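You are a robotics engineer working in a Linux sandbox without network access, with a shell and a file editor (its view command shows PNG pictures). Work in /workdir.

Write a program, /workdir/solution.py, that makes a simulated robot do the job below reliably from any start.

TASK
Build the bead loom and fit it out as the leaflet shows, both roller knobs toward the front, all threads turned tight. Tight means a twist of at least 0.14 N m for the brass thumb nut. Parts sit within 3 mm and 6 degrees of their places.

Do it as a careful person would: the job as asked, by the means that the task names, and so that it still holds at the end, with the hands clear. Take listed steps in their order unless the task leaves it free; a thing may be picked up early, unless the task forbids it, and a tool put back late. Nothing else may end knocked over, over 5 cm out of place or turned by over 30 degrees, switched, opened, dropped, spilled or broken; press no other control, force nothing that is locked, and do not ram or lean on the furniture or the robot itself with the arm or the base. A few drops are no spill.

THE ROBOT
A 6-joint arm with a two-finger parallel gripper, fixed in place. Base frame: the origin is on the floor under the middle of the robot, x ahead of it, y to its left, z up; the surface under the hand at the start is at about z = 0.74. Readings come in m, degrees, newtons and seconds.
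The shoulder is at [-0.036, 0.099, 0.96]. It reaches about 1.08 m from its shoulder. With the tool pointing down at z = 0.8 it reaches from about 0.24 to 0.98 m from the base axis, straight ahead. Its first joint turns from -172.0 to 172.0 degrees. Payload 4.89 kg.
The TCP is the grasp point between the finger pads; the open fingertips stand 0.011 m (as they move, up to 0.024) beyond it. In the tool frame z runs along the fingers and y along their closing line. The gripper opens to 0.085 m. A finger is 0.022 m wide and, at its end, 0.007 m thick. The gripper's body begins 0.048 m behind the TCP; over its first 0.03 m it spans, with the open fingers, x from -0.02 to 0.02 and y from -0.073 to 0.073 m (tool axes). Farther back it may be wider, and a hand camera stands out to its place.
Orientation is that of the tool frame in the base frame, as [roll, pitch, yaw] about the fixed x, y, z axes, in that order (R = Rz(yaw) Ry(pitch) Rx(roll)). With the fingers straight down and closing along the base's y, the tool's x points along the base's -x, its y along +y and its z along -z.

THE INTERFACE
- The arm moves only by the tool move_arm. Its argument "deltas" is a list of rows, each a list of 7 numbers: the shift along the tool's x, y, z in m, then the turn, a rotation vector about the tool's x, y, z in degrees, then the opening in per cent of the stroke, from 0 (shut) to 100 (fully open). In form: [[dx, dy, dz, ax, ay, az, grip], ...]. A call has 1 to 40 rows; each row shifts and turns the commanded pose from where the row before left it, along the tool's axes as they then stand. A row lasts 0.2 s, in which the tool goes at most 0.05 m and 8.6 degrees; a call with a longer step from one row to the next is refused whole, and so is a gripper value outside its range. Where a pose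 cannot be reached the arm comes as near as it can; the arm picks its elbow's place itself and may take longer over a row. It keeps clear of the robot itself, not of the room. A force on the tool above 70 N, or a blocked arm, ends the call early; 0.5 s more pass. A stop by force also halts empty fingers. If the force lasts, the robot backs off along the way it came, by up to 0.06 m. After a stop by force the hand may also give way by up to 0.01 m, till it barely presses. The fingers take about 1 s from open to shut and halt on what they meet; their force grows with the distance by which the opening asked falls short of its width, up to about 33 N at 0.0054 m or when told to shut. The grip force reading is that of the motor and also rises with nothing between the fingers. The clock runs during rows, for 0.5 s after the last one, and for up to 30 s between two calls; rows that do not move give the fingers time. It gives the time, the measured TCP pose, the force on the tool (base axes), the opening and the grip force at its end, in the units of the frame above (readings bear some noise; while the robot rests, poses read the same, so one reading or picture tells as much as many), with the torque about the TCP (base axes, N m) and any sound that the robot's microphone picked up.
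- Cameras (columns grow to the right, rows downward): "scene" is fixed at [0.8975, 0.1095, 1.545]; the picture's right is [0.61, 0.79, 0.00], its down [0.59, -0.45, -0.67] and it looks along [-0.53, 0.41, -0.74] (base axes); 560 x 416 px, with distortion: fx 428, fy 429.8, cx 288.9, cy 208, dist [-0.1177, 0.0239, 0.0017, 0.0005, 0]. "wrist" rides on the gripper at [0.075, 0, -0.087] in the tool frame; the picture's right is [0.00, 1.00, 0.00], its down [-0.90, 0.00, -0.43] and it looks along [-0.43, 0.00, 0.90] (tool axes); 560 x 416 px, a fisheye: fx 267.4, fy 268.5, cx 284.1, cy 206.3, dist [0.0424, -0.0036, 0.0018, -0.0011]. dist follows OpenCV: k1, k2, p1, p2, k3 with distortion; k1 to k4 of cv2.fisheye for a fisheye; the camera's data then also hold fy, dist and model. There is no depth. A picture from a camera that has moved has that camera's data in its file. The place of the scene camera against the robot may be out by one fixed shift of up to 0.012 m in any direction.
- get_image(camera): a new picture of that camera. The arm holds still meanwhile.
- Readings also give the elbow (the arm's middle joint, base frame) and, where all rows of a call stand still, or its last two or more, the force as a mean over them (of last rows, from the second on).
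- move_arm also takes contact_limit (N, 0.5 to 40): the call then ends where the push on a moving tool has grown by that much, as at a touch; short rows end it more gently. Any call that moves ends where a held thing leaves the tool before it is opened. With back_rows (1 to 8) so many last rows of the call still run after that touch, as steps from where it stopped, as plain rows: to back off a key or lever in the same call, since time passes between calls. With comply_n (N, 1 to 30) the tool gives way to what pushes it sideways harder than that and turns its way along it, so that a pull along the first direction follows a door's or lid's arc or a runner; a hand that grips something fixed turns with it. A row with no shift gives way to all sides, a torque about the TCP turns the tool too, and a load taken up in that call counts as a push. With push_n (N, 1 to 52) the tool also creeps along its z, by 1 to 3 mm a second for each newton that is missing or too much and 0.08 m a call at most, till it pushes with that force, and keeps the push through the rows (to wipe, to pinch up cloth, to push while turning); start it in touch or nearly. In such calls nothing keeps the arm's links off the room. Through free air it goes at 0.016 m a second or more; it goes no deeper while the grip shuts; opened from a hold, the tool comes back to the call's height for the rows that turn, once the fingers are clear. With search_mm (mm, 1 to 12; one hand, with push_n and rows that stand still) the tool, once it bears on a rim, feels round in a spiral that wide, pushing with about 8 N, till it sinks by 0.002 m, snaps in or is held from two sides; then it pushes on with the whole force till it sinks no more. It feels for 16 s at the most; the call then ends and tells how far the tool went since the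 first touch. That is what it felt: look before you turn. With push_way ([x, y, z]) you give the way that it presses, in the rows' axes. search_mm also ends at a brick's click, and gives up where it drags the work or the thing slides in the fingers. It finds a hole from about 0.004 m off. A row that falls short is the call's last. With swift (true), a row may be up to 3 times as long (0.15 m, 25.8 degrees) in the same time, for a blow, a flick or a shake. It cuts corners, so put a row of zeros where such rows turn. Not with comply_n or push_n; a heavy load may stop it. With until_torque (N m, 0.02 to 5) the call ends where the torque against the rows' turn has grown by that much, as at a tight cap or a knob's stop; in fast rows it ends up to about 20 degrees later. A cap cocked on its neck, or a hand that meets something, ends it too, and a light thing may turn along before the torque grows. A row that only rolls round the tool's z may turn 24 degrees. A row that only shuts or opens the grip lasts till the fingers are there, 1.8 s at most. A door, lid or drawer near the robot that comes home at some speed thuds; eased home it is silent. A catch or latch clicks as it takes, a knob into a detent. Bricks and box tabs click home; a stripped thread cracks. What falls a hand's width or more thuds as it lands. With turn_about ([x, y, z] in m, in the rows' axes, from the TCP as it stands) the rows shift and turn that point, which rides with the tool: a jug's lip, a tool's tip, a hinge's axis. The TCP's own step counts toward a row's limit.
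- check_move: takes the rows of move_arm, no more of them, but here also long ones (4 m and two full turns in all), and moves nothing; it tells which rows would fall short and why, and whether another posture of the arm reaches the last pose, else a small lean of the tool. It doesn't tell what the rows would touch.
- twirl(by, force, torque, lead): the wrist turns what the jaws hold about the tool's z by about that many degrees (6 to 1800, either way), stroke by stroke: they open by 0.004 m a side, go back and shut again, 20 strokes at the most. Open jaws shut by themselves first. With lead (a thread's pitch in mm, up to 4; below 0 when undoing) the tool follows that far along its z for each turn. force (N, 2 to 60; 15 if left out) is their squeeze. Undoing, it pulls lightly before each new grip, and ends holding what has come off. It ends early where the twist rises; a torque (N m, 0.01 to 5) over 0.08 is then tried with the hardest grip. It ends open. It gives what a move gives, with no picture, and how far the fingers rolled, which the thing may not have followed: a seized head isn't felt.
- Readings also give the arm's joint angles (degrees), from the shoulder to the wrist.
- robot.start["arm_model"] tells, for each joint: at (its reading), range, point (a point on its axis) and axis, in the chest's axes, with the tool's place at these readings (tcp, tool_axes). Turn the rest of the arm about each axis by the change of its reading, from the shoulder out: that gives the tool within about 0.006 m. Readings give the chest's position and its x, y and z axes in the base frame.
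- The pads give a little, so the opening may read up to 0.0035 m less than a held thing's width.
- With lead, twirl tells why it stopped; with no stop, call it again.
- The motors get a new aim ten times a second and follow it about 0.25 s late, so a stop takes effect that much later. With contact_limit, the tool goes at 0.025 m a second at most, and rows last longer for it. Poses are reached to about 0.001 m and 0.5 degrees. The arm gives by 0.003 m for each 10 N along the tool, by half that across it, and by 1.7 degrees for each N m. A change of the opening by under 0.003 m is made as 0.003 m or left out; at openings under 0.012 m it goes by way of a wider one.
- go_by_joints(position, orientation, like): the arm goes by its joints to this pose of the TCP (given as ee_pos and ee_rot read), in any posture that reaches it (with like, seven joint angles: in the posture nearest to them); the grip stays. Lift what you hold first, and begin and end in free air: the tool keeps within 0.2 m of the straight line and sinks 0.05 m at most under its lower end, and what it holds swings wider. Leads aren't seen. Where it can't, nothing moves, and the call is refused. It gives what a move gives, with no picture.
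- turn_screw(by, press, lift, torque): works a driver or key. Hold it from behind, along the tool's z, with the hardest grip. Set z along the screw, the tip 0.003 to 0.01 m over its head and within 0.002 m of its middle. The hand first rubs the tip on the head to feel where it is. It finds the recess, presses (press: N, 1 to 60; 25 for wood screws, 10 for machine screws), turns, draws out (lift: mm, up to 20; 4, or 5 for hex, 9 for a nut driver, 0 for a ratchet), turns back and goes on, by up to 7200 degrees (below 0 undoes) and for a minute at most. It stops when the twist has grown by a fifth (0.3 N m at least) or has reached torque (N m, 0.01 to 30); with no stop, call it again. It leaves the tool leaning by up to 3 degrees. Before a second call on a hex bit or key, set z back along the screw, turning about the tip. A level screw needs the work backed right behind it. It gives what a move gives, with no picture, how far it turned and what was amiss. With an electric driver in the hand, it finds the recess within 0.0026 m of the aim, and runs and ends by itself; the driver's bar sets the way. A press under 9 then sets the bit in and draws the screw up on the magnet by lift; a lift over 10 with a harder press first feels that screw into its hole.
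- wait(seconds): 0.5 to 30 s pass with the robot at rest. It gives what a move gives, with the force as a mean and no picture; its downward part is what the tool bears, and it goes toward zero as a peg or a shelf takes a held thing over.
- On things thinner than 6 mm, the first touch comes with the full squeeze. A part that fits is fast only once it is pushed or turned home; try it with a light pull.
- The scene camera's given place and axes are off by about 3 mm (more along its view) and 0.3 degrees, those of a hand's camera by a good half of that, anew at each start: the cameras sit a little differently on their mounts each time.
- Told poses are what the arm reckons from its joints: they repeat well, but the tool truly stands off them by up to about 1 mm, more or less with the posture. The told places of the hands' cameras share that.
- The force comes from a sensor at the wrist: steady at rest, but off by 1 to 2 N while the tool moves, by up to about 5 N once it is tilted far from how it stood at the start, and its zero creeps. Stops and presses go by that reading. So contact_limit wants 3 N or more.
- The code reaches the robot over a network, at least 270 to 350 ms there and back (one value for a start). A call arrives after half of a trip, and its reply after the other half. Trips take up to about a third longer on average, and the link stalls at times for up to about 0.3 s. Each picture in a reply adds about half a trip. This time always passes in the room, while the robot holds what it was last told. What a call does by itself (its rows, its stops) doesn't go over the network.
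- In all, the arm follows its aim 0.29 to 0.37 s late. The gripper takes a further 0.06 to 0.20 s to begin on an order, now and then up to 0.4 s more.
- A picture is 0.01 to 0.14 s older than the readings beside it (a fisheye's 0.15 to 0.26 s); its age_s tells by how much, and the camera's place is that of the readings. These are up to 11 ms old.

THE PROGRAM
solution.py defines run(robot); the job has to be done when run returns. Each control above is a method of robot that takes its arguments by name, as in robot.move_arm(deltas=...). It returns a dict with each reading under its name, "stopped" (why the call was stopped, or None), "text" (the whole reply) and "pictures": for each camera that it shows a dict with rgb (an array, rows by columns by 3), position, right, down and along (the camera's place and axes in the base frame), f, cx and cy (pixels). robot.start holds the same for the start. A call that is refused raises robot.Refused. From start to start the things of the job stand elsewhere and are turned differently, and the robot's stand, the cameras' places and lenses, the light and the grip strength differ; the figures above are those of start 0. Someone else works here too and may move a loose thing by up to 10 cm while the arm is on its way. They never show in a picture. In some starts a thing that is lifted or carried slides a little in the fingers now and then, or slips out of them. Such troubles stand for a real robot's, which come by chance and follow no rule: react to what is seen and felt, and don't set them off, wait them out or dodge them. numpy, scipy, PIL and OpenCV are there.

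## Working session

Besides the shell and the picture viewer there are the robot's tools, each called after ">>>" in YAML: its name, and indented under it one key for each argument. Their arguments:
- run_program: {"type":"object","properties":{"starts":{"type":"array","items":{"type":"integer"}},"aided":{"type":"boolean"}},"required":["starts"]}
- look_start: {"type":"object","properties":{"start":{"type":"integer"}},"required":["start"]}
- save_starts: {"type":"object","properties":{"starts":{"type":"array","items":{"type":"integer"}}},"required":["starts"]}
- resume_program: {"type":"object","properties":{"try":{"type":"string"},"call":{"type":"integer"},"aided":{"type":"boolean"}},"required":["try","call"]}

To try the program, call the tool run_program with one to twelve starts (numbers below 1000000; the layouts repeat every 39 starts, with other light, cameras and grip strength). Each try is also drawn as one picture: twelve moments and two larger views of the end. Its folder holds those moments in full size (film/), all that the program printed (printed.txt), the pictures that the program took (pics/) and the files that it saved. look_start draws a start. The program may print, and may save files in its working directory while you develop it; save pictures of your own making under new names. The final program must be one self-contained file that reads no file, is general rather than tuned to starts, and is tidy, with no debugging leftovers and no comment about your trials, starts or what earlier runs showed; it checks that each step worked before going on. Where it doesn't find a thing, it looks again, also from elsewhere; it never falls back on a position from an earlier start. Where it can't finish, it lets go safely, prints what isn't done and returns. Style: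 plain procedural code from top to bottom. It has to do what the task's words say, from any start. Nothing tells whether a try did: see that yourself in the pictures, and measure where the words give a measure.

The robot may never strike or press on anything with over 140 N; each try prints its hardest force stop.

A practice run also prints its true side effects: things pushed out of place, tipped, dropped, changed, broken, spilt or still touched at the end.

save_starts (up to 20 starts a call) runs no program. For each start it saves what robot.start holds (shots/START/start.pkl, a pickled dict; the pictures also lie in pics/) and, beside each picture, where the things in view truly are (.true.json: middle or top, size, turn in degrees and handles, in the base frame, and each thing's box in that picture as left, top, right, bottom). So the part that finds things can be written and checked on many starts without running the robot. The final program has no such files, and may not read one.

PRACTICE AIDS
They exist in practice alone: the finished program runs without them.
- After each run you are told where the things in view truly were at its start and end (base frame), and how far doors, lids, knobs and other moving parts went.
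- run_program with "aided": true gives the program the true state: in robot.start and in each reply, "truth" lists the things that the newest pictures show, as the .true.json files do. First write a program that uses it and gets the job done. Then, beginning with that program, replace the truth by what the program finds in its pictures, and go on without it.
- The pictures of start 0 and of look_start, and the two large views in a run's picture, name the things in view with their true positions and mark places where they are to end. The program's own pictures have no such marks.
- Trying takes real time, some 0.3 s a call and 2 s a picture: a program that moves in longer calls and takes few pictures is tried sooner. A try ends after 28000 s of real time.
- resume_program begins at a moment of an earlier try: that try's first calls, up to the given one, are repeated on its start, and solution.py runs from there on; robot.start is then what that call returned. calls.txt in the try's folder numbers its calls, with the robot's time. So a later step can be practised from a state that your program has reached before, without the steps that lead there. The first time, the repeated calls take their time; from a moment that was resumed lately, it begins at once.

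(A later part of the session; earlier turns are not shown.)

```bash
cd /workdir; cut -c1-420 runs/014_start7/log.txt | tail -n +13; cut -c1-900 runs/014_start19/log.txt | tail -n +13; tail -3 runs/014_start27/log.txt runs/014_start15/log.txt; free -m
```

```text
[ 122.5   405 #59 p29] CHECKPOINT 0
[ 122.5   406 #59 p29] PLAN True cheek [-0.0032  0.5984  0.7795] 5.12 0.057 [-0.      0.     26.2996] lean 0 0 [0.4327 0.6066 0.7853]
[ 161.3   484 #61 p30] pick cheek 0.74 [-0.2 -0.  -0.   0.1 -0.4 -1.4]
[ 167.3   506 #63 p30]    gap 0.0568 0.057 [-0.6 -1.1  0.1 -4.7  0.3 -3.1]
[ 180.5   567 #67 p31] hold cheek 0.62 [ 0.8 -0.2  0.6 -3.  -9.5 -0.1]
[ 180.5   567 #67 p31]      free 0.79 [-0.5 -0.   3.  -0.6  3.3  1.1]
[ 180.5   567 #67 p31]      free 0.79 [-0.5 -0.   3.  -0.5  3.1  1.2]
[ 180.5   567 #67 p31] loom 0.72 [-0.2 -0.  -0.1  0.2 -0.4  1.7]
[ 187.3   594 #69 p31]    stopped: stopped in row 21: the force on the tool changed by as much as was ask [-14.9, -1.8, 15.3]
[ 187.3   594 #69 p31]    lowered [-3.2  1.  26.8  4.7  5.   1.6] [-14.9, -1.8, 15.3]
[ 204.5   717 #70 p31]    searched [-2.  -7.7 27.  11.7 -5.5  6.8] [7.8, 4.0, 7.0] chest axes: [[1.0, 0.0, -0.0001], [0.0, 1.0, 0.0001], [0.0001, -0.0001, 1.0]]
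[ 205.8   727 #71 p31]    stopped: stopped in row 2: the force on the tool changed by as much as was aske [1.0, 0.7, 1.2]
[ 205.8   727 #71 p31]    lowered [ 0.   0.  27.   8.2 -5.5  8.6] [1.0, 0.7, 1.2]
[ 205.8   727 #71 p31] SETBACK the cheek did not go into its seat
[ 228.9   817 #84 p35] review loom 0.67 [   9.9    3.7    0.     1.    -1.3 -117.7]
[ 249.9   869 #92 p39] found cheek
[ 319.1  1045 #124 p55] found cheek
[ 319.1  1045 #124 p55] PLAN True cheek [0.0324 0.6697 0.7795] 5.52 0.018 [-0.     -0.     30.9934] lean 0 0 [0.4464 0.5975 0.7854]
[ 351.9  1107 #127 p56] pick cheek 0.61 [-0.2 -0.1  0.  -0.3 -0.8 -6.1]
[ 357.0  1122 #129 p56]    gap 0.018 0.018 [ 0.   0.2  0.3  0.8  1.  -4.3]
[ 363.1  1164 #132 p57] hold cheek 0.54 [  0.2  -0.1  -0.    3.3 -11.5  -0.1]
[ 363.1  1164 #132 p57]      free 0.54 [  0.4  -0.1  -0.5   3.  -16.6  -0.3]
[ 363.1  1164 #132 p57] loom 0.67 [-0.5  0.7  0.  -0.2  0.3  1.6]
[ 368.4  1189 #134 p57]    stopped: stopped in row 13: the force on the tool changed by as much as was ask [-0.6, 0.8, 0.1]
[ 368.4  1189 #134 p57]    lowered [ 0.3  0.  64.3  0.6  0.6 -3.1] [-0.6, 0.8, 0.1]
[ 385.9  1312 #135 p57]    searched [-0.2  1.3 63.9 -5.2 -4.   0.4] [-1.8, -2.0, 8.8] chest axes: [[1.0, 0.0, 0.0002], [0.0, 1.0, 0.0002], [-0.0002, -0.0002, 1.0]]
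[ 387.2  1318 #136 p57]    stopped: stopped in row 2: the force on the tool changed by as much as was aske [-0.5, -0.1, 0.8]
[ 387.2  1318 #136 p57]    lowered [-0.2 -0.2 63.9 -5.4 -5.7  2.2] [-0.5, -0.1, 0.8]
[ 387.2  1318 #136 p57] SETBACK the cheek did not go into its seat
[ 394.3  1350 #140 p58] hold cheek 0.64 [-0.   0.  -0.  -0.4 -0.5  0.2]
[ 394.3  1350 #140 p58]      free 0.64 [ 0.   0.  -0.2 -0.4 -1.6  0.3]
[ 398.6  1366 #141 p58]    stopped: stopped in row 15: the force on the tool changed by as much as was ask [0.0, -0.8, 0.8]
[ 398.6  1366 #141 p58]    down [-0.3 -0.4  0.4 -1.2  2.4 -3.5]
[ 430.9  1433 #155 p62] review loom 0.66 [-0.2  0.5 -0.  -0.1  0.2 -4.2]
[ 450.4  1481 #163 p66] found cheek
[ 527.8  1680 #196 p82] found cheek
[ 527.8  1680 #196 p82] PLAN True cheek [0.0577 0.5813 0.7795] 5.52 0.018 [-0.     -0.     30.9934] lean 0 0 [0.4459 0.5984 0.7853]
[ 551.3  1729 #198 p83] pick cheek 0.55 [-0.2  0.1  0.   0.   1.4 -4.2]
[ 556.7  1745 #200 p83]    gap 0.018 0.018 [ 0.4 -0.5  0.1 -0.   2.   2.4]
[ 562.5  1775 #203 p84] hold cheek 0.63 [-0.1  0.1  0.1 -1.9 -3.5  1.5]
[ 562.5  1775 #203 p84]      free 0.65 [-0.4  0.1  0.7 -2.5  1.2  2. ]
[ 562.5  1775 #203 p84] loom 0.66 [-0.1  0.4  0.1 -0.1  0.   0.1]
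[ 568.0  1795 #205 p84]    stopped: stopped in row 14: the force on the tool changed by as much as was ask [-0.5, 0.3, 0.5]
[ 568.0  1795 #205 p84]    lowered [-0.   0.2 63.6  2.6  3.8 -0.6] [-0.5, 0.3, 0.5]
[ 585.6  1950 #206 p84]    searched [  0.8   0.1  63.5   6.1   3.4 -14.6] [-2.2, -0.6, 7.3] chest axes: [[1.0, 0.0, 0.0002], [0.0, 1.0, 0.0002], [-0.0002, -0.0002, 1.0]]
[ 586.8  1960 #207 p84]    stopped: stopped in row 2: the force on the tool changed by as much as was aske [-0.3, 0.4, 0.5]
[ 586.8  1960 #207 p84]    lowered [ 0.1 -0.1 63.6  6.1  3.4 -7.6] [-0.3, 0.4, 0.5]
[ 586.8  1960 #207 p84] SETBACK the cheek did not go into its seat
[ 138.5   427 #55 p27] CHECKPOINT 0
[ 138.5   427 #55 p27] PLAN True cheek [0.3421 0.1744 0.7796] 5.52 0.018 [-0.     -0.     30.9934] lean 0 0 [0.7705 0.0168 0.7855]
[ 173.0   502 #57 p28] pick cheek 0.59 [ 0.1 -0.2  0.   0.7 -0.3 -6.4]
[ 178.7   524 #59 p28]    gap 0.018 0.018 [ 0.2 -0.5 -0.6  5.7 -0.9  0.4]
[ 185.6   580 #62 p29] hold cheek 0.63 [ 0.2  0.2  0.2 -2.1 -2.4  1.4]
[ 185.6   580 #62 p29]      free 0.65 [-0.1  0.1  0.9 -2.2  0.6  1.8]
[ 185.6   580 #62 p29] loom 0.69 [-0.2  1.1  0.1  0.4  0.2 -2.6]
[ 191.6   612 #64 p29]    stopped: stopped in row 15: the force on the tool changed by as much as was ask [0.2, 0.9, -0.9]
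[ 191.6   612 #64 p29]    lowered [-0.3  0.  55.9  2.3 -0.8 -4.5] [0.2, 0.9, -0.9]
[ 204.0   707 #65 p29]    searched [-4.8  1.2  1.1 -1.4 -4.5  9.4] [1.9, -1.3, 1.4] stopped in row 3: it sank and bears again, or is held from two sides; the commanded pose is now the measured one
[ 205.8   720 #66 p29]    stopped: stopped in row 5: the force on the tool changed by as much as was aske [0.4, 0.2, 0.5]
[ 205.8   720 #66 p29]    lowered [ 0.2 -0.2  1.   1.1 -2.   7.7] [0.4, 0.2, 0.5]
[ 209.8   736 #69 p30] seated cheek 0.19 [ -0.   -0.6  -2.   50.1 -13.9  -2.9]
[ 209.8   736 #69 p30] CHECKPOINT 1
[ 209.8   736 #69 p30] PLAN True cheek [0.5342 0.2116 0.7796] 5.52 0.018 [-0.     -0.     30.9934] lean 0 0 [ 0.7104 -0.0415  0.7856]
[ 213.9   748 #71 p31] pick cheek 0.61 [-0.5 -0.3  0.   0.9  0.   3.1]
[ 219.9   767 #73 p31]    gap 0.018 0.018 [ 0.2 -0.8  0.8  1.8 -2.3  3.4]
[ 225.5   803 #76 p32] hold cheek 0.61 [ 0.2  0.2  0.2 -2.  -2.7  1.9]
[ 225.5   803 #76 p32]      free 0.63 [-0.1  0.2  0.9 -2.4 -1.   3. ]
[ 225.5   804 #76 p32] loom 0.75 [-4.3  0.5 -0.   0.2  0.6  4.4]
[ 225.5   804 #76 p32] SETBACK the bed is not where it was
[ 233.1   837 #80 p33] hold cheek 0.65 [-0.  -0.   0.  -1.5 -0.3  1.7]
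[ 233.1   837 #80 p33]      free 0.65 [-0.1 -0.   0.3 -1.5  0.9  2. ]
[ 237.5   856 #81 p33]    stopped: stopped in row 14: the force on the tool changed by as much as was ask [0.4, -0.7, 1.3]
[ 237.5   856 #81 p33]    down [ 0.3 -0.2  0.2  3.6 -0.3 -0.1]
[ 263.4   918 #94 p37] review loom 0.73 [-4.5  0.4 -0.   0.1 -0.   5.6]
[ 282.1   965 #102 p41] PLAN True cheek [0.5443 0.2688 0.7795] 5.52 0.018 [-0.     -0.     30.9934] lean 0 0 [ 0.7065 -0.0408  0.7856]
[ 287.7   980 #104 p42] pick cheek 0.49 [ 0.6  0.4 -0.  -0.2  0.9 -4.4]
[ 293.5   998 #106 p42]    gap 0.018 0.018 [-0.1 -0.2 -0.4 -1.6  2.6 -0.8]
[ 299.2  1030 #109 p43] hold cheek 0.62 [-0.5  0.   0.1 -0.7 -1.5  0.7]
[ 299.2  1030 #109 p43]      free 0.64 [-0.7  0.   0.7 -0.6  1.4  0.4]
[ 299.2  1030 #109 p43] loom 0.73 [ 0.3  0.6  0.   0.2  0.5 -0.9]
[ 308.9  1073 #111 p43]    stopped: stopped in row 32: the force on the tool changed by as much as was ask [0.8, 0.8, 0.9]
[ 308.9  1073 #111 p43]    lowered [ 0.2  0.1  4.7 -0.3 -0.8 -1.4] [0.8, 0.8, 0.9]
[ 316.9  1126 #112 p43]    searched [ 0.1 -2.5  0.8  0.9  7.9  2.1] [-0.5, -1.1, 2.6] stopped in row 3: it sank and bears again, or is held from two sides; the commanded pose is now the measured one
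[ 320.8  1138 #115 p44] seated cheek 0.37 [ -0.3  -1.6   0.6  17.4  -2.3 -10.2]
[ 320.8  1138 #115 p44] CHECKPOINT 2
[ 320.8  1138 #115 p44] PLAN True roller [ 0.7657 -0.1397  0.7601] 4.09 0.024 [13.2314  0.      0.    ] lean 0 0 [ 0.7456 -0.0198  0.8048]
[ 334.3  1163 #118 p45] pick roller 0.47 [ 0.4  0.  -0.  -1.1  1.1 -4.7]
[ 339.7  1174 #120 p45]    gap 0.0236 0.024 [-0.5  0.6  0.9 -2.9  2.9  1.3]
[ 344.4  1189 #123 p46] hold roller 0.45 [-0.5  0.1  0.2 -0.  -6.7  0.3]
[ 344.4  1189 #123 p46]      free 0.53 [ -1.7   0.4   2.4  -0.2 -37.2   6.5]
[ 344.4  1189 #123 p46]      free 0.53 [ -1.7   0.4   2.5   0.3 -38.    6.6]
[ 344.4  1189 #123 p46] loom 0.59 [ 0.1 -2.7  0.1 -0.7 -0.4  2.5]
[ 344.4  1189 #123 p46]    host 0.06 [-0.2  0.1 -0.   0.   0.  -0.1]
[ 344.4  1189 #123 p46]    host 0.39 [-0.1 -1.   0.   0.   0.  -1.1]
[ 350.9  1209 #125 p46]    stopped: stopped in row 18: the force on the tool changed by as much as was ask [0.5, 0.4, 0.4]
[ 350.9  1209 #125 p46]    lowered [ 0.1 -1.   4.4  1.8  2.9 -3.6] [0.5, 0.4, 0.4]
[ 353.7  1222 #126 p46]    searched [ -0.1  -0.8  -1.9 -14.3  11.5  -2. ] [0.1, -0.5, 2.1] stopped in row 3: it sank and bears again, or is held from two sides; the commanded pose is now the measured one
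[ 357.4  1234 #129 p47] seated roller 0.55 [ -0.3   0.2  -0.9 -17.6  17.6   2.1]
[ 357.4  1234 #129 p47] CHECKPOINT 3
[ 357.4  1234 #129 p47] PLAN True bridge [0.3947 0.2544 0.754 ] 3.97 0.02 [-16.5      0.      21.4236] lean 0 0 [ 0.7371 -0.0135  0.8232]
[ 365.7  1250 #131 p48] pick bridge 0.78 [ 0.2  0.2  0.1  0.1  0.3 -3.3]
[ 371.5  1262 #133 p48]    gap 0.02 0.02 [-0.1 -0.4 -0.3  5.7  3.   2.3]
[ 381.1  1292 #136 p49] hold bridge 0.61 [ 0.   0.1 -0.1 -1.3 -0.5  1.6]
[ 381.1  1292 #136 p49]      free 0.62 [ 0.   0.1 -0.2 -1.3 -0.7  1.5]
[ 381.1  1292 #136 p49] loom 0.54 [-0.3  0.1 -0.1 -0.3 -0.7 -0.4]
[ 388.9  1316 #138 p49]    stopped: stopped in row 24: the force on the tool changed by as much as was ask [1.0, -0.3, 0.9]
[ 388.9  1316 #138 p49]    lowered [ 0.3 -0.9  0.9 -4.3 -4.7  0.8] [1.0, -0.3, 0.9]
[ 392.7  1328 #141 p50] seated bridge 0.7 [ 0.5 -0.3  1.1 -4.9 -2.8 -1. ]
[ 392.7  1328 #141 p50] CHECKPOINT 4
[ 392.7  1330 #141 p50] PLAN True nut [ 0.8827 -0.178   0.7555] 3.02 0.022 [-0.     -0.     20.8364] lean 2 0 [0.7547 0.028  0.8362]
[ 405.5  1350 #144 p51] pick nut 0.54 [-0.   0.3 -0.   0.2  0.1  2.6]
[ 411.2  1360 #146 p51]    gap 0.0212 0.022 [-1.   0.2  0.7  1.3 -0.1 -0.7]
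[ 417.8  1383 #149 p52] hold nut 0.35 [ 0.1  0.   0.  -0.1  0.3  0. ]
[ 417.8  1383 #149 p52]      free 0.54 [-3.9 -0.   4.9 -0.   9.6  0. ]
[ 417.8  1383 #149 p52]      free 0.54 [-3.8 -0.   4.8 -0.  13.  -0. ]
[ 417.8  1383 #149 p52]      free 0.54 [-4.3 -0.   5.4 -0.   7.7  0. ]
[ 417.8  1383 #149 p52] loom 0.79 [-0.2  0.2 -0.1 -0.1  0.5 -1.7]
[ 423.7  1409 #151 p52]    stopped: stopped in row 14: the force on the tool changed by as much as was ask [0.3, 0.6, 0.5]
[ 423.7  1409 #151 p52]    nut lowered [-0.2  0.2  8.   0.8 -7.8 -1.1] [0.3, 0.6, 0.5]
[ 445.1  1531 #152 p52]    twirl [ -0.3  -0.4   5.1   1.2  -2.4 348. ] the grip shut on nothing time: 445.1 | ee_pos: [0.7498, 0.0276, 0.8681] | ee_rot: [180.0, 0.6, -160.1] | contact_force: [0.7, 0.7, 1.1] | mean force: [0.63, 0.7, 1.12] | torque: [-0.11, 0.09, -0.01] | finger_gap: 0.0 | grip_force: 30.7 | joint angles: [-9.0, 34.2, 0.0, 86.8, 121.6, 89.7, -28.9] | elbow: [0.2971, -0.03, 1.3111] | chest position: [-0.0001, -0.0001, 0.9601] | chest axes: [[1.0, 0.0, 0.0], [0.0, 1.0, 0.0], [0.0, 0.0, 1.0]] | fingers rolled: 160.0 | strokes: 2 | stopped: the grip shut on nothing
[ 449.1  1543 #155 p53] seated nut 0.0 [-0.4  0.8  0.1  4.5  1.  -0. ]
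[ 449.1  1543 #155 p53] CHECKPOINT 5
[ 449.1  1545 #155 p53] PLAN True nut [ 0.8558 -0.1032  0.7554] 3.1 0.022 [-0.      0.     20.8364] lean 3 0 [ 0.6951 -0.0314  0.8362]
[ 455.3  1560 #157 p54] pick nut 0.58 [ 0.2 -0.2  0.  -0.2 -0.2  1.5]
[ 460.9  1573 #159 p54]    gap 0.0216 0.022 [ 0.4 -0.7 -0.1  6.4 -0.1 -2.1]
[ 466.2  1598 #162 p55] hold nut 0.41 [-0.2  0.   0.   0.1  0.5  0. ]
[ 466.2  1598 #162 p55]      free 0.58 [-3.9  0.1  4.4  0.1 23.3 -0. ]
[ 466.2  1599 #162 p55]      free 0.58 [-4.1  0.1  4.7  0.1 26.1  0. ]
[ 466.2  1599 #162 p55] loom 0.75 [ 0.  -0.3  0.1 -0.  -0.  -1.3]
[ 471.9  1626 #164 p55]    stopped: stopped in row 13: the force on the tool changed by as much as was ask [1.0, 0.6, 1.0]
[ 471.9  1626 #164 p55]    nut lowered [ 0.2 -0.2  9.  -3.2  2.5 -5.2] [1.0, 0.6, 1.0]
[ 493.4  1832 #165 p55]    twirl [   1.    -0.4    6.2  -16.7   17.3 1038.3] the grip shut on nothing time: 493.4 | ee_pos: [0.6932, -0.0294, 0.8678] | ee_rot: [-178.8, 0.5, -165.6] | contact_force: [0.2, 0.7, 1.2] | mean force: [0.39, 0.65, 0.97] | torque: [-0.1, 0.03, -0.01] | finger_gap: 0.0 | grip_force: 31.0 | joint angles: [-14.5, 27.7, 0.0, 98.0, 126.7, 90.8, -29.0] | elbow: [0.2529, -0.043, 1.3361] | chest position: [-0.0001, -0.0001, 0.9601] | chest axes: [[1.0, 0.0, 0.0], [0.0, 1.0, 0.0], [0.0, 0.0, 1.0]] | heard: thud | fingers rolled: 120.0 | strokes: 2 | stopped: the grip shut on nothing
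[ 497.5  1846 #168 p56] seated nut 0.0 [-0.2  0.  -1.6  5.1  4.4 -0. ]
[ 497.5  1846 #168 p56] CHECKPOINT 6
[ 497.5  1847 #168 p56] PLAN True comb [ 0.8413 -0.2264  0.7616] 4.67 0.006 [-0.      0.     26.5456] lean 2 0 [ 0.7247 -0.0021  0.8312]
[ 525.3  1923 #177 p60] close comb [0.7041 0.7073] [ 0.3349  0.3568 -0.4748] 1
[ 525.3  1924 #177 p60] PLAN True comb [ 0.8417 -0.2261  0.7611] 4.7 0.006 [-0.      0.     26.5456] lean 1 0 [ 0.7247 -0.0021  0.8312]
[ 533.9  1947 #179 p61] pick comb 0.76 [-0.2 -0.1  0.   0.4  0.2 -6.8]
[ 539.6  1965 #181 p61]    gap 0.006 0.006 [ 0.1  0.   0.3  1.2 -0.2  3.3]
[ 548.6  2009 #184 p62] hold comb 0.53 [ 0.1  0.1 -0.  -0.3  1.4  0.7]
[ 548.6  2009 #184 p62]      free 0.59 [ 0.6  0.1 -1.3 -0.4 56.9  0.8]
[ 548.6  2009 #184 p62] loom 0.53 [ 0.3  0.5  0.1 -0.3 -0.1  4.8]
[ 548.6  2009 #184 p62]    host 0.63 [ 0.6 -0.4  0.  -0.  -0.  -3.1]
[ 554.8  2085 #186 p62]    stopped: stopped in row 14: the force on the tool changed by as much as was ask [0.0, 0.6, 1.9]
[ 554.8  2085 #186 p62]    lowered [-0.1  0.2  2.6 -3.5  0.9 -0.5] [0.0, 0.6, 1.9]
[ 558.8  2121 #189 p63] seated comb 0.7 [ -0.2   0.4   1.   13.1 -15.7  -4.4]
               total        used        free      shared  buff/cache   available
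Mem:            3984         332        3654          13         220        3652
Swap:              0           0           0tail: option used in invalid context -- 3
```

```bash
cd /workdir && ls -la --time-style=full-iso runs/014_start27 runs/014_start15 runs/014_start7 runs/014_start19 2>&1 | cut -c20-; for s in 27 15; do tail -n 8 runs/014_start$s/log.txt | cut -c1-250; done; ps aux --sort=-%cpu | head -8 | cut -c1-200; ls -la --time-style=full-iso /tmp | head -30; dmesg 2>/dev/null | tail -5
```

```text
 agent     4096 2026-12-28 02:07:19.797579869 +0000 .
 agent     4096 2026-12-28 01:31:57.517502302 +0000 ..
 agent    20480 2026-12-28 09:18:37.770525688 +0000 .link
 agent    12003 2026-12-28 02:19:47.593607201 +0000 log.txt
 agent    12288 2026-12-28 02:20:27.768672608 +0000 pics
 agent      117 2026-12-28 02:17:01.285770435 +0000 printed.txt
 agent 31014013 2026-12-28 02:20:27.793608670 +0000 shots.pkl
 agent    86211 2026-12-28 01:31:57.244107229 +0000 solution.py
 agent   320638 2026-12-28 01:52:07.176676141 +0000 state129.pkl
 agent   320639 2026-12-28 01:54:09.124440202 +0000 state142.pkl
 agent   320643 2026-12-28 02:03:50.341874089 +0000 state189.pkl
 agent   320647 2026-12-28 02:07:19.803420254 +0000 state202.pkl
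 agent   320283 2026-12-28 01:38:32.415129045 +0000 state57.pkl
 agent   320475 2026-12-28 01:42:12.797524790 +0000 state69.pkl
 agent   320476 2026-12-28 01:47:09.268035158 +0000 state82.pkl



 agent     4096 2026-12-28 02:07:54.145581125 +0000 .
 agent     4096 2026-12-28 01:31:57.517502302 +0000 ..
 agent     3875 1970-01-01 00:00:00.000000000 +0000 calls.txt
 agent     4096 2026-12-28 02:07:54.125581124 +0000 film
 agent  1431007 1970-01-01 00:00:00.000000000 +0000 film.png
 agent    10474 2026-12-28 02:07:19.589579862 +0000 log.txt
 agent     4096 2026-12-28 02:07:19.541366900 +0000 pics
 agent       37 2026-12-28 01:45:22.105531709 +0000 printed.txt
 agent 21704346 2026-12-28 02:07:19.569579861 +0000 shots.pkl
 agent    86211 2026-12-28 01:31:57.524012342 +0000 solution.py
 agent   302757 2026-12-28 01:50:56.490203874 +0000 state115.pkl
 agent   302758 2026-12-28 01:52:32.698714540 +0000 state129.pkl
 agent   302759 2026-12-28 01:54:06.870869887 +0000 state141.pkl
 agent   302763 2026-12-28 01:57:41.233017740 +0000 state155.pkl
 agent   302767 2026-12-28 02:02:44.414161099 +0000 state168.pkl
 agent   302403 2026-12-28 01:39:05.297517937 +0000 state55.pkl
 agent   302595 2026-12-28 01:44:14.358845883 +0000 state69.pkl



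 agent     4096 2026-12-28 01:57:29.957558311 +0000 .
 agent     4096 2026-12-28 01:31:57.517502302 +0000 ..
 agent    12288 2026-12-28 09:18:37.574525681 +0000 .link
 agent     7892 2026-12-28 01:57:29.962811602 +0000 log.txt
 agent     4096 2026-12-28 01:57:29.918906454 +0000 pics
 agent        0 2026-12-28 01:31:57.549502303 +0000 printed.txt
 agent 15624499 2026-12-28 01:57:29.945558311 +0000 shots.pkl
 agent    86211 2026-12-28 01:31:57.014324432 +0000 solution.py
 agent   309911 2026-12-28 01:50:59.490761905 +0000 state109.pkl
 agent   309915 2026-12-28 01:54:26.053551590 +0000 state122.pkl
 agent   309919 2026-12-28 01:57:29.962811602 +0000 state135.pkl
 agent   309555 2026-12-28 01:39:07.424048488 +0000 state59.pkl
 agent   309747 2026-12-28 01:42:51.574006568 +0000 state71.pkl
 agent   309748 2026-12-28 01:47:25.940326094 +0000 state84.pkl
 agent   309910 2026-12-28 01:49:12.898701349 +0000 state97.pkl



 agent     4096 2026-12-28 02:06:29.741578040 +0000 .
 agent     4096 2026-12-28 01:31:57.517502302 +0000 ..
 agent     4273 1970-01-01 00:00:00.000000000 +0000 calls.txt
 agent     4096 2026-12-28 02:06:29.645578036 +0000 film
 agent  1397171 1970-01-01 00:00:00.000000000 +0000 film.png
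 agent     5275 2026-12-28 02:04:38.775379772 +0000 log.txt
 agent    12288 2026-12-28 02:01:33.579108971 +0000 pics
 agent      618 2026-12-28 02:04:38.775379772 +0000 printed.txt
 agent 32235131 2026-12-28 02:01:33.601567216 +0000 shots.pkl
 agent    86211 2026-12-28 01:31:57.402317709 +0000 solution.py
 agent   309755 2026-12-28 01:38:43.729884030 +0000 state59.pkl
[ 375.1  1389 #129 p46]      free 0.56 [-4.   0.   4.4  0.4 48.5 -0. ]
[ 375.1  1389 #129 p46]      free 0.57 [-4.3  0.   4.8  0.3 38.7 -0. ]
[ 375.1  1389 #129 p46] loom 0.75 [-0.4 -0.7 -0.1  0.2  0.2 -0.1]
[ 380.9  1415 #131 p46]    stopped: stopped in row 14: the force on the tool changed by as much as was ask [-0.4, 0.0, 0.7]
[ 380.9  1415 #131 p46]    nut lowered [ 0.4 -0.4  8.4 -4.2  0.6  4.5] [-0.4, 0.0, 0.7]
[ 400.6  1522 #132 p46]    twirl [   0.4   -0.5    5.3   19.5   88.5 2092.2] the grip shut on nothing time: 400.6 | ee_pos: [0.5991, -0.1592, 0.8674] | ee_rot: [-177.8, -1.4, -161.5] | contact_force: [-0.4, 0.0, 0.1] | mean force: [-0.39, 0.06, 0.28]
[ 404.6  1532 #135 p47] seated nut 0.0 [ 0.3  0.1  0.6  9.8  8.2 -0. ]
[ 404.6  1532 #135 p47] CHECKPOINT 6
[ 644.5  2703 #222 p74]    stopped: stopped in row 3: the force on the tool changed by as much as was aske [0.9, 0.6, 1.4]
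[ 644.5  2703 #222 p74]    lowered [-0.1 -0.3  9.  -0.8 -5.9 12.5] [0.9, 0.6, 1.4]
[ 644.5  2703 #222 p74] SETBACK the comb did not go into its seat
[ 650.7  2769 #226 p75] hold comb 0.49 [-0.5 -0.2 -0.   0.3  2.  -1.5]
[ 650.7  2769 #226 p75]      free 0.49 [-0.4 -0.2 -0.   0.3  6.7 -1.5]
[ 654.9  2784 #227 p75]    stopped: stopped in row 14: the force on the tool changed by as much as was ask [0.9, 0.2, 1.7]
[ 654.9  2784 #227 p75]    down [ 0.2  0.1  1.  -1.2 -2.7 -3.2]
[ 687.8  2869 #241 p79] review loom 0.67 [-0.8  4.2  0.1 -0.1  0.1 33. ]
USER       PID %CPU %MEM    VSZ   RSS TTY      STAT START   TIME COMMAND
root      1572  0.3  0.0      0     0 ?        I    Dec27   1:45 [kdamond.0]
root      4915  0.2  0.0      0     0 ?        I    09:18   0:00 [kworker/1:0-virtio_vsock]
root         1  0.2  0.3  65272 13184 ?        S<Ll Dec27   1:27 /process_api --firecracker-init --addr 0.0.0.0:2024 --max-ws-buffer-size 32768 --block-local-connections --log-vsock-port 5002 --contro
root      4914  0.1  0.0      0     0 ?        I    09:18   0:00 [kworker/0:2-events]
root        43  0.0  0.0      0     0 ?        SN   Dec27   0:03 [khugepaged]
root      4176  0.0  0.0      0     0 ?        I    00:47   0:02 [kworker/0:1-virtio_vsock]
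total 168
drwxrwxrwt  4 root  root    4096 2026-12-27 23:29:16.053233246 +0000 .
drwxr-xr-x 22 root  root    4096 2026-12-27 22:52:01.292026372 +0000 ..
-rw-r--r--  1 agent agent 154345 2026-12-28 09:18:38.970932566 +0000 .kept.list
drwx------  3 agent agent   4096 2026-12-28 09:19:08.846526824 +0000 bash_jobs.1000
drwx--x--x  2 root  root    4096 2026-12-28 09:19:08.844956465 +0000 bash_tool_3455f628-b2be-4f0d-bd5b-ddde7f04c747
```

```bash
cd /workdir && cut -c1-330 runs/014_start27/log.txt | tail -n +13; echo; cut -c1-300 runs/014_start15/log.txt | tail -n +13;  cat runs/014_start15/printed.txt; ls runs/014_start15/pics | tail -3; ls runs/014_start27/pics | tail -3
```

```text
[ 137.7   429 #59 p29] CHECKPOINT 0
[ 137.7   429 #59 p29] PLAN True cheek [0.5024 0.3304 0.7795] 5.51 0.018 [-0.     -0.     30.9934] lean 0 0 [ 0.6803 -0.1928  0.7856]
[ 176.5   513 #61 p30] pick cheek 0.63 [-0.4 -0.1  0.1 -1.1  1.1 -8.9]
[ 182.3   532 #63 p30]    gap 0.0181 0.018 [-0.2  0.   0.4  4.  -6.5 -1.9]
[ 189.6   584 #66 p31] hold cheek 0.45 [ 0.1  0.  -0.1  2.1 -8.2  0.7]
[ 189.6   584 #66 p31]      free 0.46 [  0.3   0.   -0.5   2.5 -12.6   0.5]
[ 189.6   584 #66 p31] loom 0.68 [ 0.9  0.1  0.   0.2  0.1 -0.2]
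[ 199.6   640 #68 p31]    stopped: stopped in row 36: the force on the tool changed by as much as was ask [0.2, 0.0, 1.3]
[ 199.6   640 #68 p31]    lowered [-0.3 -0.3  1.3  0.7 -1.1  6.2] [0.2, 0.0, 1.3]
[ 203.2   654 #71 p32] seated cheek 0.41 [ -0.    0.2   2.  -16.6   3.1   4.5]
[ 203.2   654 #71 p32] CHECKPOINT 1
[ 203.2   654 #71 p32] PLAN True cheek [0.6527 0.1731 0.7796] 5.51 0.018 [-0.     -0.     30.9934] lean 0 0 [ 0.5984 -0.1783  0.7857]
[ 207.8   664 #73 p33] pick cheek 0.63 [-0.1  0.4  0.  -1.1  0.3  5.7]
[ 213.3   680 #75 p33]    gap 0.0181 0.018 [ 0.3 -0.4  0.2 -2.8 -4.1  0.3]
[ 219.0   724 #78 p34] hold cheek 0.48 [-0.4  0.  -0.   3.7 -8.3  1.1]
[ 219.0   724 #78 p34]      free 0.49 [ -0.3   0.   -0.2   3.6 -12.1   1. ]
[ 219.0   724 #78 p34] loom 0.69 [-0.5 -0.5 -0.   0.1  0.  -1.1]
[ 228.2   781 #80 p34]    stopped: stopped in row 31: the force on the tool changed by as much as was ask [0.0, 0.7, 0.0]
[ 228.2   781 #80 p34]    lowered [ 0.1  0.2  4.6 -0.3 -1.1 -3.5] [0.0, 0.7, 0.0]
[ 246.1   915 #81 p34]    searched [ -3.3  -0.2   0.7  -7.9   5.7 -26.2] [-6.0, -4.0, 8.1] chest axes: [[1.0, 0.0, 0.0003], [0.0, 1.0, 0.0001], [-0.0003, -0.0001, 1.0]]
[ 250.3   928 #84 p35] seated cheek 0.53 [ -2.5   0.4   2.4 -13.7 -17.  -24.7]
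[ 250.3   928 #84 p35] CHECKPOINT 2
[ 250.3   928 #84 p35] PLAN True roller [ 0.5426 -0.2907  0.76  ] 4.09 0.024 [13.2314  0.      0.    ] lean 0 0 [ 0.6369 -0.1988  0.8049]
[ 255.4   940 #86 p36] pick roller 0.57 [ 1.1  0.3  0.1  0.   1.8 -4.2]
[ 261.0   955 #88 p36]    gap 0.0235 0.024 [-0.2  0.4  0.9  1.7  0.5 -0.6]
[ 265.9   973 #91 p37] hold roller 0.42 [-1.1  0.   0.1 -0.  -9.   2.1]
[ 265.9   973 #91 p37]      free 0.51 [ -2.5   0.2   2.3  -0.3 -39.5   7.3]
[ 265.9   973 #91 p37] loom 0.65 [ -0.1  -2.1   0.3  -0.8   0.7 -21.9]
[ 265.9   973 #91 p37]    host 0.08 [-0.2  0.1  0.   0.   0.  -0.1]
[ 265.9   973 #91 p37]    host 0.35 [ 0.1 -0.9  0.  -0.2  0.  -0.3]
[ 270.8   989 #93 p37]    stopped: stopped in row 9: the force on the tool changed by as much as was aske [0.0, 0.2, -0.2]
[ 270.8   989 #93 p37]    lowered [ 0.1  0.2 22.2 -3.8 -0.4  0.2] [0.0, 0.2, -0.2]
[ 276.8  1020 #94 p37]    searched [-2.3  0.6 -2.1  4.1  3.4  0.5] [0.0, 0.3, 1.5] stopped in row 3: it sank and bears again, or is held from two sides; the commanded pose is now the measured one
[ 280.6  1035 #97 p38] seated roller 0.51 [-0.5 -0.   0.6  2.  10.1  0.4]
[ 280.6  1035 #97 p38] CHECKPOINT 3
[ 280.6  1035 #97 p38] PLAN True bridge [0.4786 0.1406 0.7539] 3.96 0.02 [-16.5      0.      21.4236] lean 0 0 [ 0.6368 -0.188   0.8234]
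[ 288.8  1054 #99 p39] pick bridge 0.71 [ 0.5 -0.4  0.  -0.1  0.  -2.1]
[ 294.2  1069 #101 p39]    gap 0.02 0.02 [0.  0.  0.1 6.9 1.9 1.1]
[ 300.2  1095 #104 p40] hold bridge 0.6 [ 0.2  0.  -0.1  1.2 -2.2  3.4]
[ 300.2  1095 #104 p40]      free 0.6 [ 0.2  0.1 -0.3  1.4 -1.8  3.2]
[ 300.2  1095 #104 p40] loom 0.76 [-1.   0.5  0.1  0.3  0.1 -4.7]
[ 307.7  1127 #106 p40]    stopped: stopped in row 23: the force on the tool changed by as much as was ask [-0.5, 0.7, 1.3]
[ 307.7  1127 #106 p40]    lowered [-0.2 -0.3  1.4 -6.1  3.5 -7.1] [-0.5, 0.7, 1.3]
[ 311.4  1141 #109 p41] seated bridge 0.6 [ -0.3  -0.3   0.7  -1.9   2.3 -11.1]
[ 311.4  1141 #109 p41] CHECKPOINT 4
[ 311.4  1143 #109 p41] PLAN True nut [ 0.6367 -0.3912  0.7554] 3.06 0.022 [-0.     -0.     20.8364] lean 3 0 [ 0.6797 -0.1797  0.8363]
[ 316.7  1155 #111 p42] pick nut 0.54 [ 0.4  0.1  0.  -0.2 -0.1  0.2]
[ 322.2  1169 #113 p42]    gap 0.0216 0.022 [-0.2  0.4  0.4 -3.7  2.6  4. ]
[ 327.9  1191 #116 p43] hold nut 0.41 [-0.2 -0.1 -0.  -0.2  0.1  0. ]
[ 327.9  1191 #116 p43]      free 0.6 [-4.  -0.   4.5 -0.2 15.5  0. ]
[ 327.9  1191 #116 p43]      free 0.61 [-4.2 -0.   4.8 -0.1 15.2  0. ]
[ 327.9  1192 #116 p43] loom 0.67 [ 0.5 -0.3 -0.1  0.1  0.   0.5]
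[ 333.5  1214 #118 p43]    stopped: stopped in row 13: the force on the tool changed by as much as was ask [-0.6, 0.6, 1.2]
[ 333.5  1214 #118 p43]    nut lowered [ 0.6 -0.3  9.   1.9 -4.2 -2.5] [-0.6, 0.6, 1.2]
[ 354.5  1340 #119 p43]    twirl [   0.5    0.     5.9   -1.    24.  1576.8] the grip shut on nothing time: 354.5 | ee_pos: [0.6805, -0.1748, 0.8681] | ee_rot: [-179.0, 0.1, -176.1] | contact_force: [-0.4, 0.2, 0.5] | mean force: [-0.44, 0.27, 0.36] | torque: [-0.03, -0.03, 0.01] | finger_gap: 0.0 | grip_force: 32.1 | joint angl
[ 358.5  1348 #122 p44] seated nut 0.0 [  0.3   0.8   0.1 -11.8   2.2   0. ]
[ 358.5  1348 #122 p44] CHECKPOINT 5
[ 358.5  1349 #122 p44] PLAN True nut [ 0.6649 -0.3485  0.7553] 3.09 0.022 [-0.      0.     20.8364] lean 4 0 [ 0.5979 -0.1633  0.8364]
[ 364.2  1358 #124 p45] pick nut 0.58 [ 0.3  0.2 -0.  -0.1 -0.1  0.3]
[ 369.9  1370 #126 p45]    gap 0.0213 0.022 [-0.6 -0.2  0.3 -0.4 -2.1  1.6]
[ 375.1  1389 #129 p46] hold nut 0.4 [-0.5 -0.   0.  -0.2  0.4  0. ]
[ 375.1  1389 #129 p46]      free 0.56 [-4.   0.   4.4  0.4 48.5 -0. ]
[ 375.1  1389 #129 p46]      free 0.57 [-4.3  0.   4.8  0.3 38.7 -0. ]
[ 375.1  1389 #129 p46] loom 0.75 [-0.4 -0.7 -0.1  0.2  0.2 -0.1]
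[ 380.9  1415 #131 p46]    stopped: stopped in row 14: the force on the tool changed by as much as was ask [-0.4, 0.0, 0.7]
[ 380.9  1415 #131 p46]    nut lowered [ 0.4 -0.4  8.4 -4.2  0.6  4.5] [-0.4, 0.0, 0.7]
[ 400.6  1522 #132 p46]    twirl [   0.4   -0.5    5.3   19.5   88.5 2092.2] the grip shut on nothing time: 400.6 | ee_pos: [0.5991, -0.1592, 0.8674] | ee_rot: [-177.8, -1.4, -161.5] | contact_force: [-0.4, 0.0, 0.1] | mean force: [-0.39, 0.06, 0.28] | torque: [0.0, -0.07, 0.01] | finger_gap: 0.0 | grip_force: 31.6 | joint angle
[ 404.6  1532 #135 p47] seated nut 0.0 [ 0.3  0.1  0.6  9.8  8.2 -0. ]
[ 404.6  1532 #135 p47] CHECKPOINT 6

[ 121.0   394 #57 p28] CHECKPOINT 0
[ 121.0   394 #57 p28] PLAN True cheek [0.158  0.4954 0.7796] 5.51 0.018 [-0.     -0.     30.9934] lean 0 0 [0.5357 0.557  0.7852]
[ 157.5   476 #59 p29] pick cheek 0.62 [-0.2  0.2  0.   0.1  0.9 -0.7]
[ 162.8   492 #61 p29]    gap 0.0181 0.018 [ 0.2  0.6  0.5  4.4 -5.6 -5.3]
[ 171.9   552 #64 p30] hold cheek 0.42 [-0.3 -0.2 -0.  -3.  -6.4 -1.2]
[ 171.9   552 #64 p30]      free 0.42 [-0.3 -0.1 -0.2 -2.9 -9.8 -1.2]
[ 171.9   552 #64 p30] loom 0.64 [-0.7  0.3 -0.1  0.1  0.4  0.3]
[ 181.9   602 #66 p30]    stopped: stopped in row 37: the force on the tool changed by as much as was ask [0.6, 0.4, 1.2]
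[ 181.9   602 #66 p30]    lowered [ 1.  -0.6  1.4  3.8 -2.1 -2.8] [0.6, 0.4, 1.2]
[ 185.6   615 #69 p31] seated cheek 0.45 [-0.2 -0.   2.2 10.9 -6.8 -2.6]
[ 185.6   615 #69 p31] CHECKPOINT 1
[ 185.6   615 #69 p31] PLAN True cheek [0.1138 0.3668 0.7797] 5.51 0.018 [-0.     -0.     30.9934] lean 0 0 [0.538  0.4734 0.7854]
[ 190.9   628 #71 p32] pick cheek 0.61 [-0.5  0.   0.1 -1.2 -0.8  1.1]
[ 196.2   643 #73 p32]    gap 0.0181 0.018 [ 0.6  0.1  0.1 -0.   0.2 -0.4]
[ 206.3   701 #76 p33] hold cheek 0.62 [-0.2 -0.2  0.1  4.7 -0.6 -1.1]
[ 206.3   701 #76 p33]      free 0.64 [-0.5 -0.2  0.7  4.4  3.6 -0.9]
[ 206.3   701 #76 p33] loom 0.73 [ 0.7  0.1 -0.  -0.1  0.2 -3.8]
[ 212.2   735 #78 p33]    stopped: stopped in row 15: the force on the tool changed by as much as was ask [-0.7, 1.2, -0.7]
[ 212.2   735 #78 p33]    lowered [-0.1 -0.6 56.5 -5.1  4.1 -2.6] [-0.7, 1.2, -0.7]
[ 232.2   895 #79 p33]    searched [-5.5 -3.7  0.6 -1.5 -1.1  7.8] [1.1, 1.6, 1.7] stopped in row 3: it sank and bears again, or is held from two sides; the commanded pose is now the measured one
[ 235.9   911 #82 p34] seated cheek 0.08 [ 0.3  0.  -1.1  4.1 19.3 43.9]
[ 235.9   911 #82 p34] CHECKPOINT 2
[ 235.9   911 #82 p34] PLAN True roller [0.6411 0.3919 0.7599] 4.09 0.024 [13.2314  0.      0.    ] lean 0 0 [0.5502 0.5156 0.8045]
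[ 249.1   937 #85 p35] pick roller 0.58 [-0.   0.5  0.  -1.5  0.  -4.6]
[ 254.6   953 #87 p35]    gap 0.0239 0.024 [-0.6  0.5  0.1  6.4  3.4 -5.8]
[ 259.3   972 #90 p36] hold roller 0.45 [-0.3  0.3  0.1 -0.   4.3  0.6]
[ 259.3   972 #90 p36]      free 0.51 [ -1.7   0.2   3.    0.1 -40.1  -1.6]
[ 259.3   972 #90 p36] loom 0.5 [-3.5 -2.4  0.2 -0.6  0.5  0.7]
[ 259.3   972 #90 p36] SETBACK the bed is not where it was
[ 269.1  1005 #94 p37] hold roller 0.44 [-0.1 -0.3  0.1  0.   1.  -0.5]
[ 269.1  1005 #94 p37]      free 0.53 [ -1.1  -0.4   2.6   0.1 -44.1  -1.2]
[ 269.1  1005 #94 p37]      free 0.53 [ -1.1  -0.3   2.7   0.1 -44.8  -1.2]
[ 273.4  1016 #95 p37]    stopped: stopped in row 14: the force on the tool changed by as much as was ask [0.2, 0.9, 2.3]
[ 273.4  1016 #95 p37]    down [ 0.3  0.1 -0.4  3.8  3.5  5.7]
[ 305.6  1090 #109 p41] review loom 0.7 [-4.  -4.   0.   0.   0.1 -8.6]
[ 322.7  1126 #117 p45] PLAN True roller [0.5372 0.3556 0.7519] 4.09 0.024 [13.2314  0.      0.    ] lean 0 0 [0.5462 0.5106 0.8045]
[ 331.3  1142 #119 p46] pick roller 0.49 [-1.6 -0.4 -0.   1.2 -1.5  0.1]
[ 336.8  1152 #121 p46]    gap 0.0237 0.024 [ 0.4  0.4  0.6  1.7  6.2 -0.1]
[ 344.5  1176 #124 p47] hold roller 0.46 [-0.4 -0.1  0.2 -0.  -2.8  1.3]
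[ 344.5  1176 #124 p47]      free 0.51 [ -1.3   0.1   2.1  -0.2 -32.1   5.2]
[ 344.5  1176 #124 p47] loom 0.66 [-0.2  0.7  0.2 -0.1  0.2  2. ]
[ 344.5  1176 #124 p47]    host 0.13 [-0.2  0.1  0.   0.   0.  -0.2]
[ 344.5  1176 #124 p47]    host 0.37 [ 0.2 -0.6  0.   0.1  0.1 -1. ]
[ 352.0  1199 #126 p47]    stopped: stopped in row 23: the force on the tool changed by as much as was ask [-0.5, 0.4, 0.9]
[ 352.0  1199 #126 p47]    lowered [ 0.1 -0.2  0.9 -3.1  6.6 -4.5] [-0.5, 0.4, 0.9]
[ 355.7  1209 #129 p48] seated roller 0.54 [  0.3  -0.3  -0.  -19.5  -0.4 -10.3]
[ 355.7  1209 #129 p48] CHECKPOINT 3
[ 355.7  1209 #129 p48] PLAN True bridge [0.2061 0.318  0.7542] 3.97 0.02 [-16.5      0.      21.4236] lean 0 0 [0.5336 0.5113 0.8229]
[ 360.8  1218 #131 p49] pick bridge 0.76 [ 0.1 -0.1  0.2 -0.6 -1.5  1.3]
[ 365.9  1229 #133 p49]    gap 0.02 0.02 [-0.2  0.5  0.5 -0.3  3.6 -0.3]
[ 372.2  1249 #136 p50] hold bridge 0.61 [ 0.1 -0.2 -0.1 -0.8  2.   1.4]
[ 372.2  1249 #136 p50]      free 0.61 [ 0.2 -0.2 -0.3 -0.8  3.9  1.5]
[ 372.2  1249 #136 p50] loom 0.64 [-0.2 -0.1 -0.   0.5 -0.6 -0.1]
[ 376.8  1264 #138 p50]    stopped: stopped in row 8: the force on the tool changed by as much as was aske [0.3, 0.5, 0.2]
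[ 376.8  1264 #138 p50]    lowered [-0.2  0.2 23.1  0.9 -0.6  6.9] [0.3, 0.5, 0.2]
[ 385.3  1317 #139 p50]    searched [-4.5 -0.6  0.6  2.8 -7.5  3.5] [-2.6, 4.0, 1.2] stopped in row 3: it sank and bears again, or is held from two sides; the commanded pose is now the measured one
[ 389.2  1331 #142 p51] seated bridge 0.34 [  2.    0.2  -0.4 -30.9  13.3   2.5]
[ 389.2  1331 #142 p51] CHECKPOINT 4
[ 389.2  1333 #142 p51] PLAN True nut [0.7817 0.5017 0.7546] 3.1 0.022 [-0.     -0.     20.8364] lean 0 0 [0.5158 0.5528 0.8358]
[ 400.9  1351 #144 p52] pick nut 0.52 [-0.6  0.5 -0.  -0.1  0.2 -0. ]
[ 406.2  1361 #146 p52]    gap 0.0211 0.022 [-0.2 -0.5  0.4 -6.1 -3.5  4.8]
[ 418.6  1404 #150 p53] hold nut 0.32 [0.1 0.1 0.  0.  0.4 0. ]
[ 418.6  1404 #150 p53]      free 0.47 [ -3.2   0.1   4.4   0.2 -56.7   0. ]
[ 418.6  1404 #150 p53]      free 0.48 [ -3.6   0.1   5.    0.3 -58.6   0. ]
[ 418.6  1404 #150 p53] loom 0.63 [-4.7 -0.3 -0.   0.7 -0.5 -0.8]
[ 418.6  1404 #150 p53] SETBACK the bed is not where it was
[ 425.4  1427 #154 p54] hold nut 0.44 [ 0.2 -0.   0.1  0.1 -2.4  0. ]
[ 425.4  1427 #154 p54]      free 0.52 [ -1.2  -0.1   2.    0.2 -33.2   0. ]
[ 425.4  1427 #154 p54]      free 0.52 [ -1.2  -0.1   2.    0.1 -37.1   0. ]
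[ 425.4  1427 #154 p54]      free 0.53 [ -1.4  -0.1   2.2   0.2 -32.8   0. ]
[ 425.4  1427 #154 p54]      free 0.53 [ -1.7  -0.1   2.7   0.2 -29.8   0. ]
[ 430.0  1441 #155 p54]    down [ 0.  -0.1 -3.5  0.4  0.4 -5.3]
[ 454.2  1492 #168 p58] review loom 0.69 [-4.3 -0.4  0.   0.   0.1 -0.4]
[ 471.6  1531 #176 p62] PLAN True nut [0.5209 0.3522 0.7465] 3.11 0.022 [-0.     -0.     20.8364] lean 0 0 [0.5116 0.5523 0.8358]
[ 479.4  1550 #178 p63] pick nut 0.21 [ 0.2  0.9 -0.   0.1  0.1  0. ]
[ 484.7  1561 #180 p63]    gap 0.0211 0.022 [ 0.2  0.6  0.2 -0.   6.9 -3.5]
[ 490.1  1586 #183 p64] hold nut 0.21 [ 0.7  0.1  0.   0.1 -1.7  0. ]
[ 490.1  1586 #183 p64]      free 0.25 [ -3.2   0.1   6.5   0.1 -15.2   0. ]
[ 490.1  1586 #183 p64]      free 0.27 [-1.9  0.1  4.9  0.4 14.9  0. ]
[ 490.1  1586 #183 p64]      free 0.28 [  3.5   0.1  -0.2   0.1 192.5  -0. ]
[ 490.1  1586 #183 p64]      free 0.28 [  3.6   0.1  -0.3   0.1 198.3  -0. ]
[ 490.1  1586 #183 p64] loom 0.7 [-0.5  0.6 -0.1 -0.2  0.8  1.7]
[ 494.6  1611 #185 p64]    stopped: stopped in row 8: the force on the tool changed by as much as was aske [1.2, 1.3, 1.6]
[ 494.6  1611 #185 p64]    nut lowered [-0.7 -0.2 12.9  2.9  2.8 -6.3] [1.2, 1.3, 1.6]
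[ 524.0  1889 #186 p64]    twirl [   -0.6    -1.4    15.7   -10.8   220.8 -1088.4] the grip shut on nothing time: 524.0 | ee_pos: [0.5106, 0.5518, 0.8724] | ee_rot: [169.8, 4.5, -152.5] | contact_force: [0.9, 1.1, 1.4] | mean force: [1.19, 1.24, 2.23] | torque: [-0.17, 0.12, 0.0] | finger_gap: 0.0 |
[ 527.9  1912 #189 p65] seated nut 0.14 [  0.    0.1   0.4 -12.7  -5.1   0. ]
[ 527.9  1912 #189 p65] CHECKPOINT 5
[ 527.9  1914 #189 p65] PLAN True nut [0.7285 0.4679 0.7546] 3.1 0.022 [-0.     -0.     20.8364] lean 0 0 [0.5133 0.4691 0.8359]
[ 535.5  1934 #191 p66] pick nut 0.54 [-0.1  0.1 -0.  -0.2 -0.  -0. ]
[ 540.8  1952 #193 p66]    gap 0.0216 0.022 [-0.5  0.1  0.1  0.4 -1.4 -5.3]
[ 546.0  1980 #196 p67] hold nut 0.36 [-0.4  0.   0.  -0.   3.   0. ]
[ 546.0  1980 #196 p67]      free 0.54 [ -4.1  -0.1   4.7  -0.1 -37.4  -0. ]
[ 546.0  1980 #196 p67]      free 0.55 [ -4.2  -0.1   4.9   0.  -33.7   0. ]
[ 546.0  1981 #196 p67] loom 0.35 [-1.2  1.7 -0.   0.1  0.1  1.8]
[ 551.9  2011 #198 p67]    stopped: stopped in row 15: the force on the tool changed by as much as was ask [0.5, 0.3, 1.2]
[ 551.9  2011 #198 p67]    nut lowered [-0.3 -0.2  8.1 -0.1  0.4  1.7] [0.5, 0.3, 1.2]
[ 568.9  2109 #199 p67]    twirl [   -0.1     0.      5.2    22.5    93.4 -3135. ] the grip shut on nothing time: 568.9 | ee_pos: [0.513, 0.4745, 0.867] | ee_rot: [180.0, 1.8, -103.1] | contact_force: [0.1, 0.9, 1.3] | mean force: [0.11, 0.64, 1.07] | torque: [-0.16, 0.02, -0.02] | finger_gap: 0.0 |
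[ 572.8  2122 #202 p68] seated nut 0.03 [ -0.9   0.1  -0.   -2.3 -17.5   0.1]
[ 572.8  2122 #202 p68] CHECKPOINT 6
[ 572.8  2122 #202 p68] PLAN True comb [0.8002 0.3837 0.7591] 4.69 0.006 [-0.      0.     26.0456] lean 0 0 [0.511  0.5129 0.8307]
[ 594.0  2185 #210 p72] close comb [0.6503 0.6524] [0.1425 0.5852 1.2892] 2
[ 594.0  2186 #210 p72] PLAN True comb [0.8004 0.3843 0.7604] 4.64 0.006 [-0.      0.     25.5456] lean 2 0 [0.511  0.5129 0.8307]
[ 610.2  2230 #213 p73] pick comb 0.71 [-0.1  0.2  0.  -0.   0.3  8.7]
[ 615.5  2247 #215 p73]    gap 0.006 0.006 [-0.3  0.7  0.5 -0.6  4.5 -3.3]
[ 621.2  2278 #218 p74] hold comb 0.48 [-0.4 -0.1 -0.1  0.2  0.  -0.5]
[ 621.2  2278 #218 p74]      free 0.51 [ 0.7 -0.1 -2.4  0.1 28.2 -0.4]
[ 621.2  2278 #218 p74] loom 0.32 [-0.8  0.9 -0.1  0.4  0.1  8.7]
[ 621.2  2278 #218 p74]    host 0.22 [-0.2 -0.1 -0.  -0.  -0.   7.1]
[ 625.5  2306 #220 p74]    stopped: stopped in row 7: the force on the tool changed by as much as was aske [0.0, 0.2, 1.5]
[ 625.5  2306 #220 p74]    lowered [-0.   0.2  9.7  2.3  1.3  2. ] [0.0, 0.2, 1.5]
[ 643.1  2669 #221 p74]    searched [ -1.1   1.8   8.8 -11.3  -4.7  17.8] [0.6, 0.3, 9.0] chest axes: [[1.0, 0.0, 0.0001], [0.0, 1.0, 0.0001], [-0.0001, -0.0001, 1.0]]
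[ 644.5  2703 #222 p74]    stopped: stopped in row 3: the force on the tool changed by as much as was aske [0.9, 0.6, 1.4]
[ 644.5  2703 #222 p74]    lowered [-0.1 -0.3  9.  -0.8 -5.9 12.5] [0.9, 0.6, 1.4]
[ 644.5  2703 #222 p74] SETBACK the comb did not go into its seat
[ 650.7  2769 #226 p75] hold comb 0.49 [-0.5 -0.2 -0.   0.3  2.  -1.5]
[ 650.7  2769 #226 p75]      free 0.49 [-0.4 -0.2 -0.   0.3  6.7 -1.5]
[ 654.9  2784 #227 p75]    stopped: stopped in row 14: the force on the tool changed by as much as was ask [0.9, 0.2, 1.7]
[ 654.9  2784 #227 p75]    down [ 0.2  0.1  1.  -1.2 -2.7 -3.2]
[ 687.8  2869 #241 p79] review loom 0.67 [-0.8  4.2  0.1 -0.1  0.1 33. ]
Setback: the bed is not where it was
Setback: the bed is not where it was
Setback: the comb did not go into its seat
288_wrist.png
290_wrist.json
290_wrist.png
158_wrist.png
165_wrist.json
165_wrist.png
```

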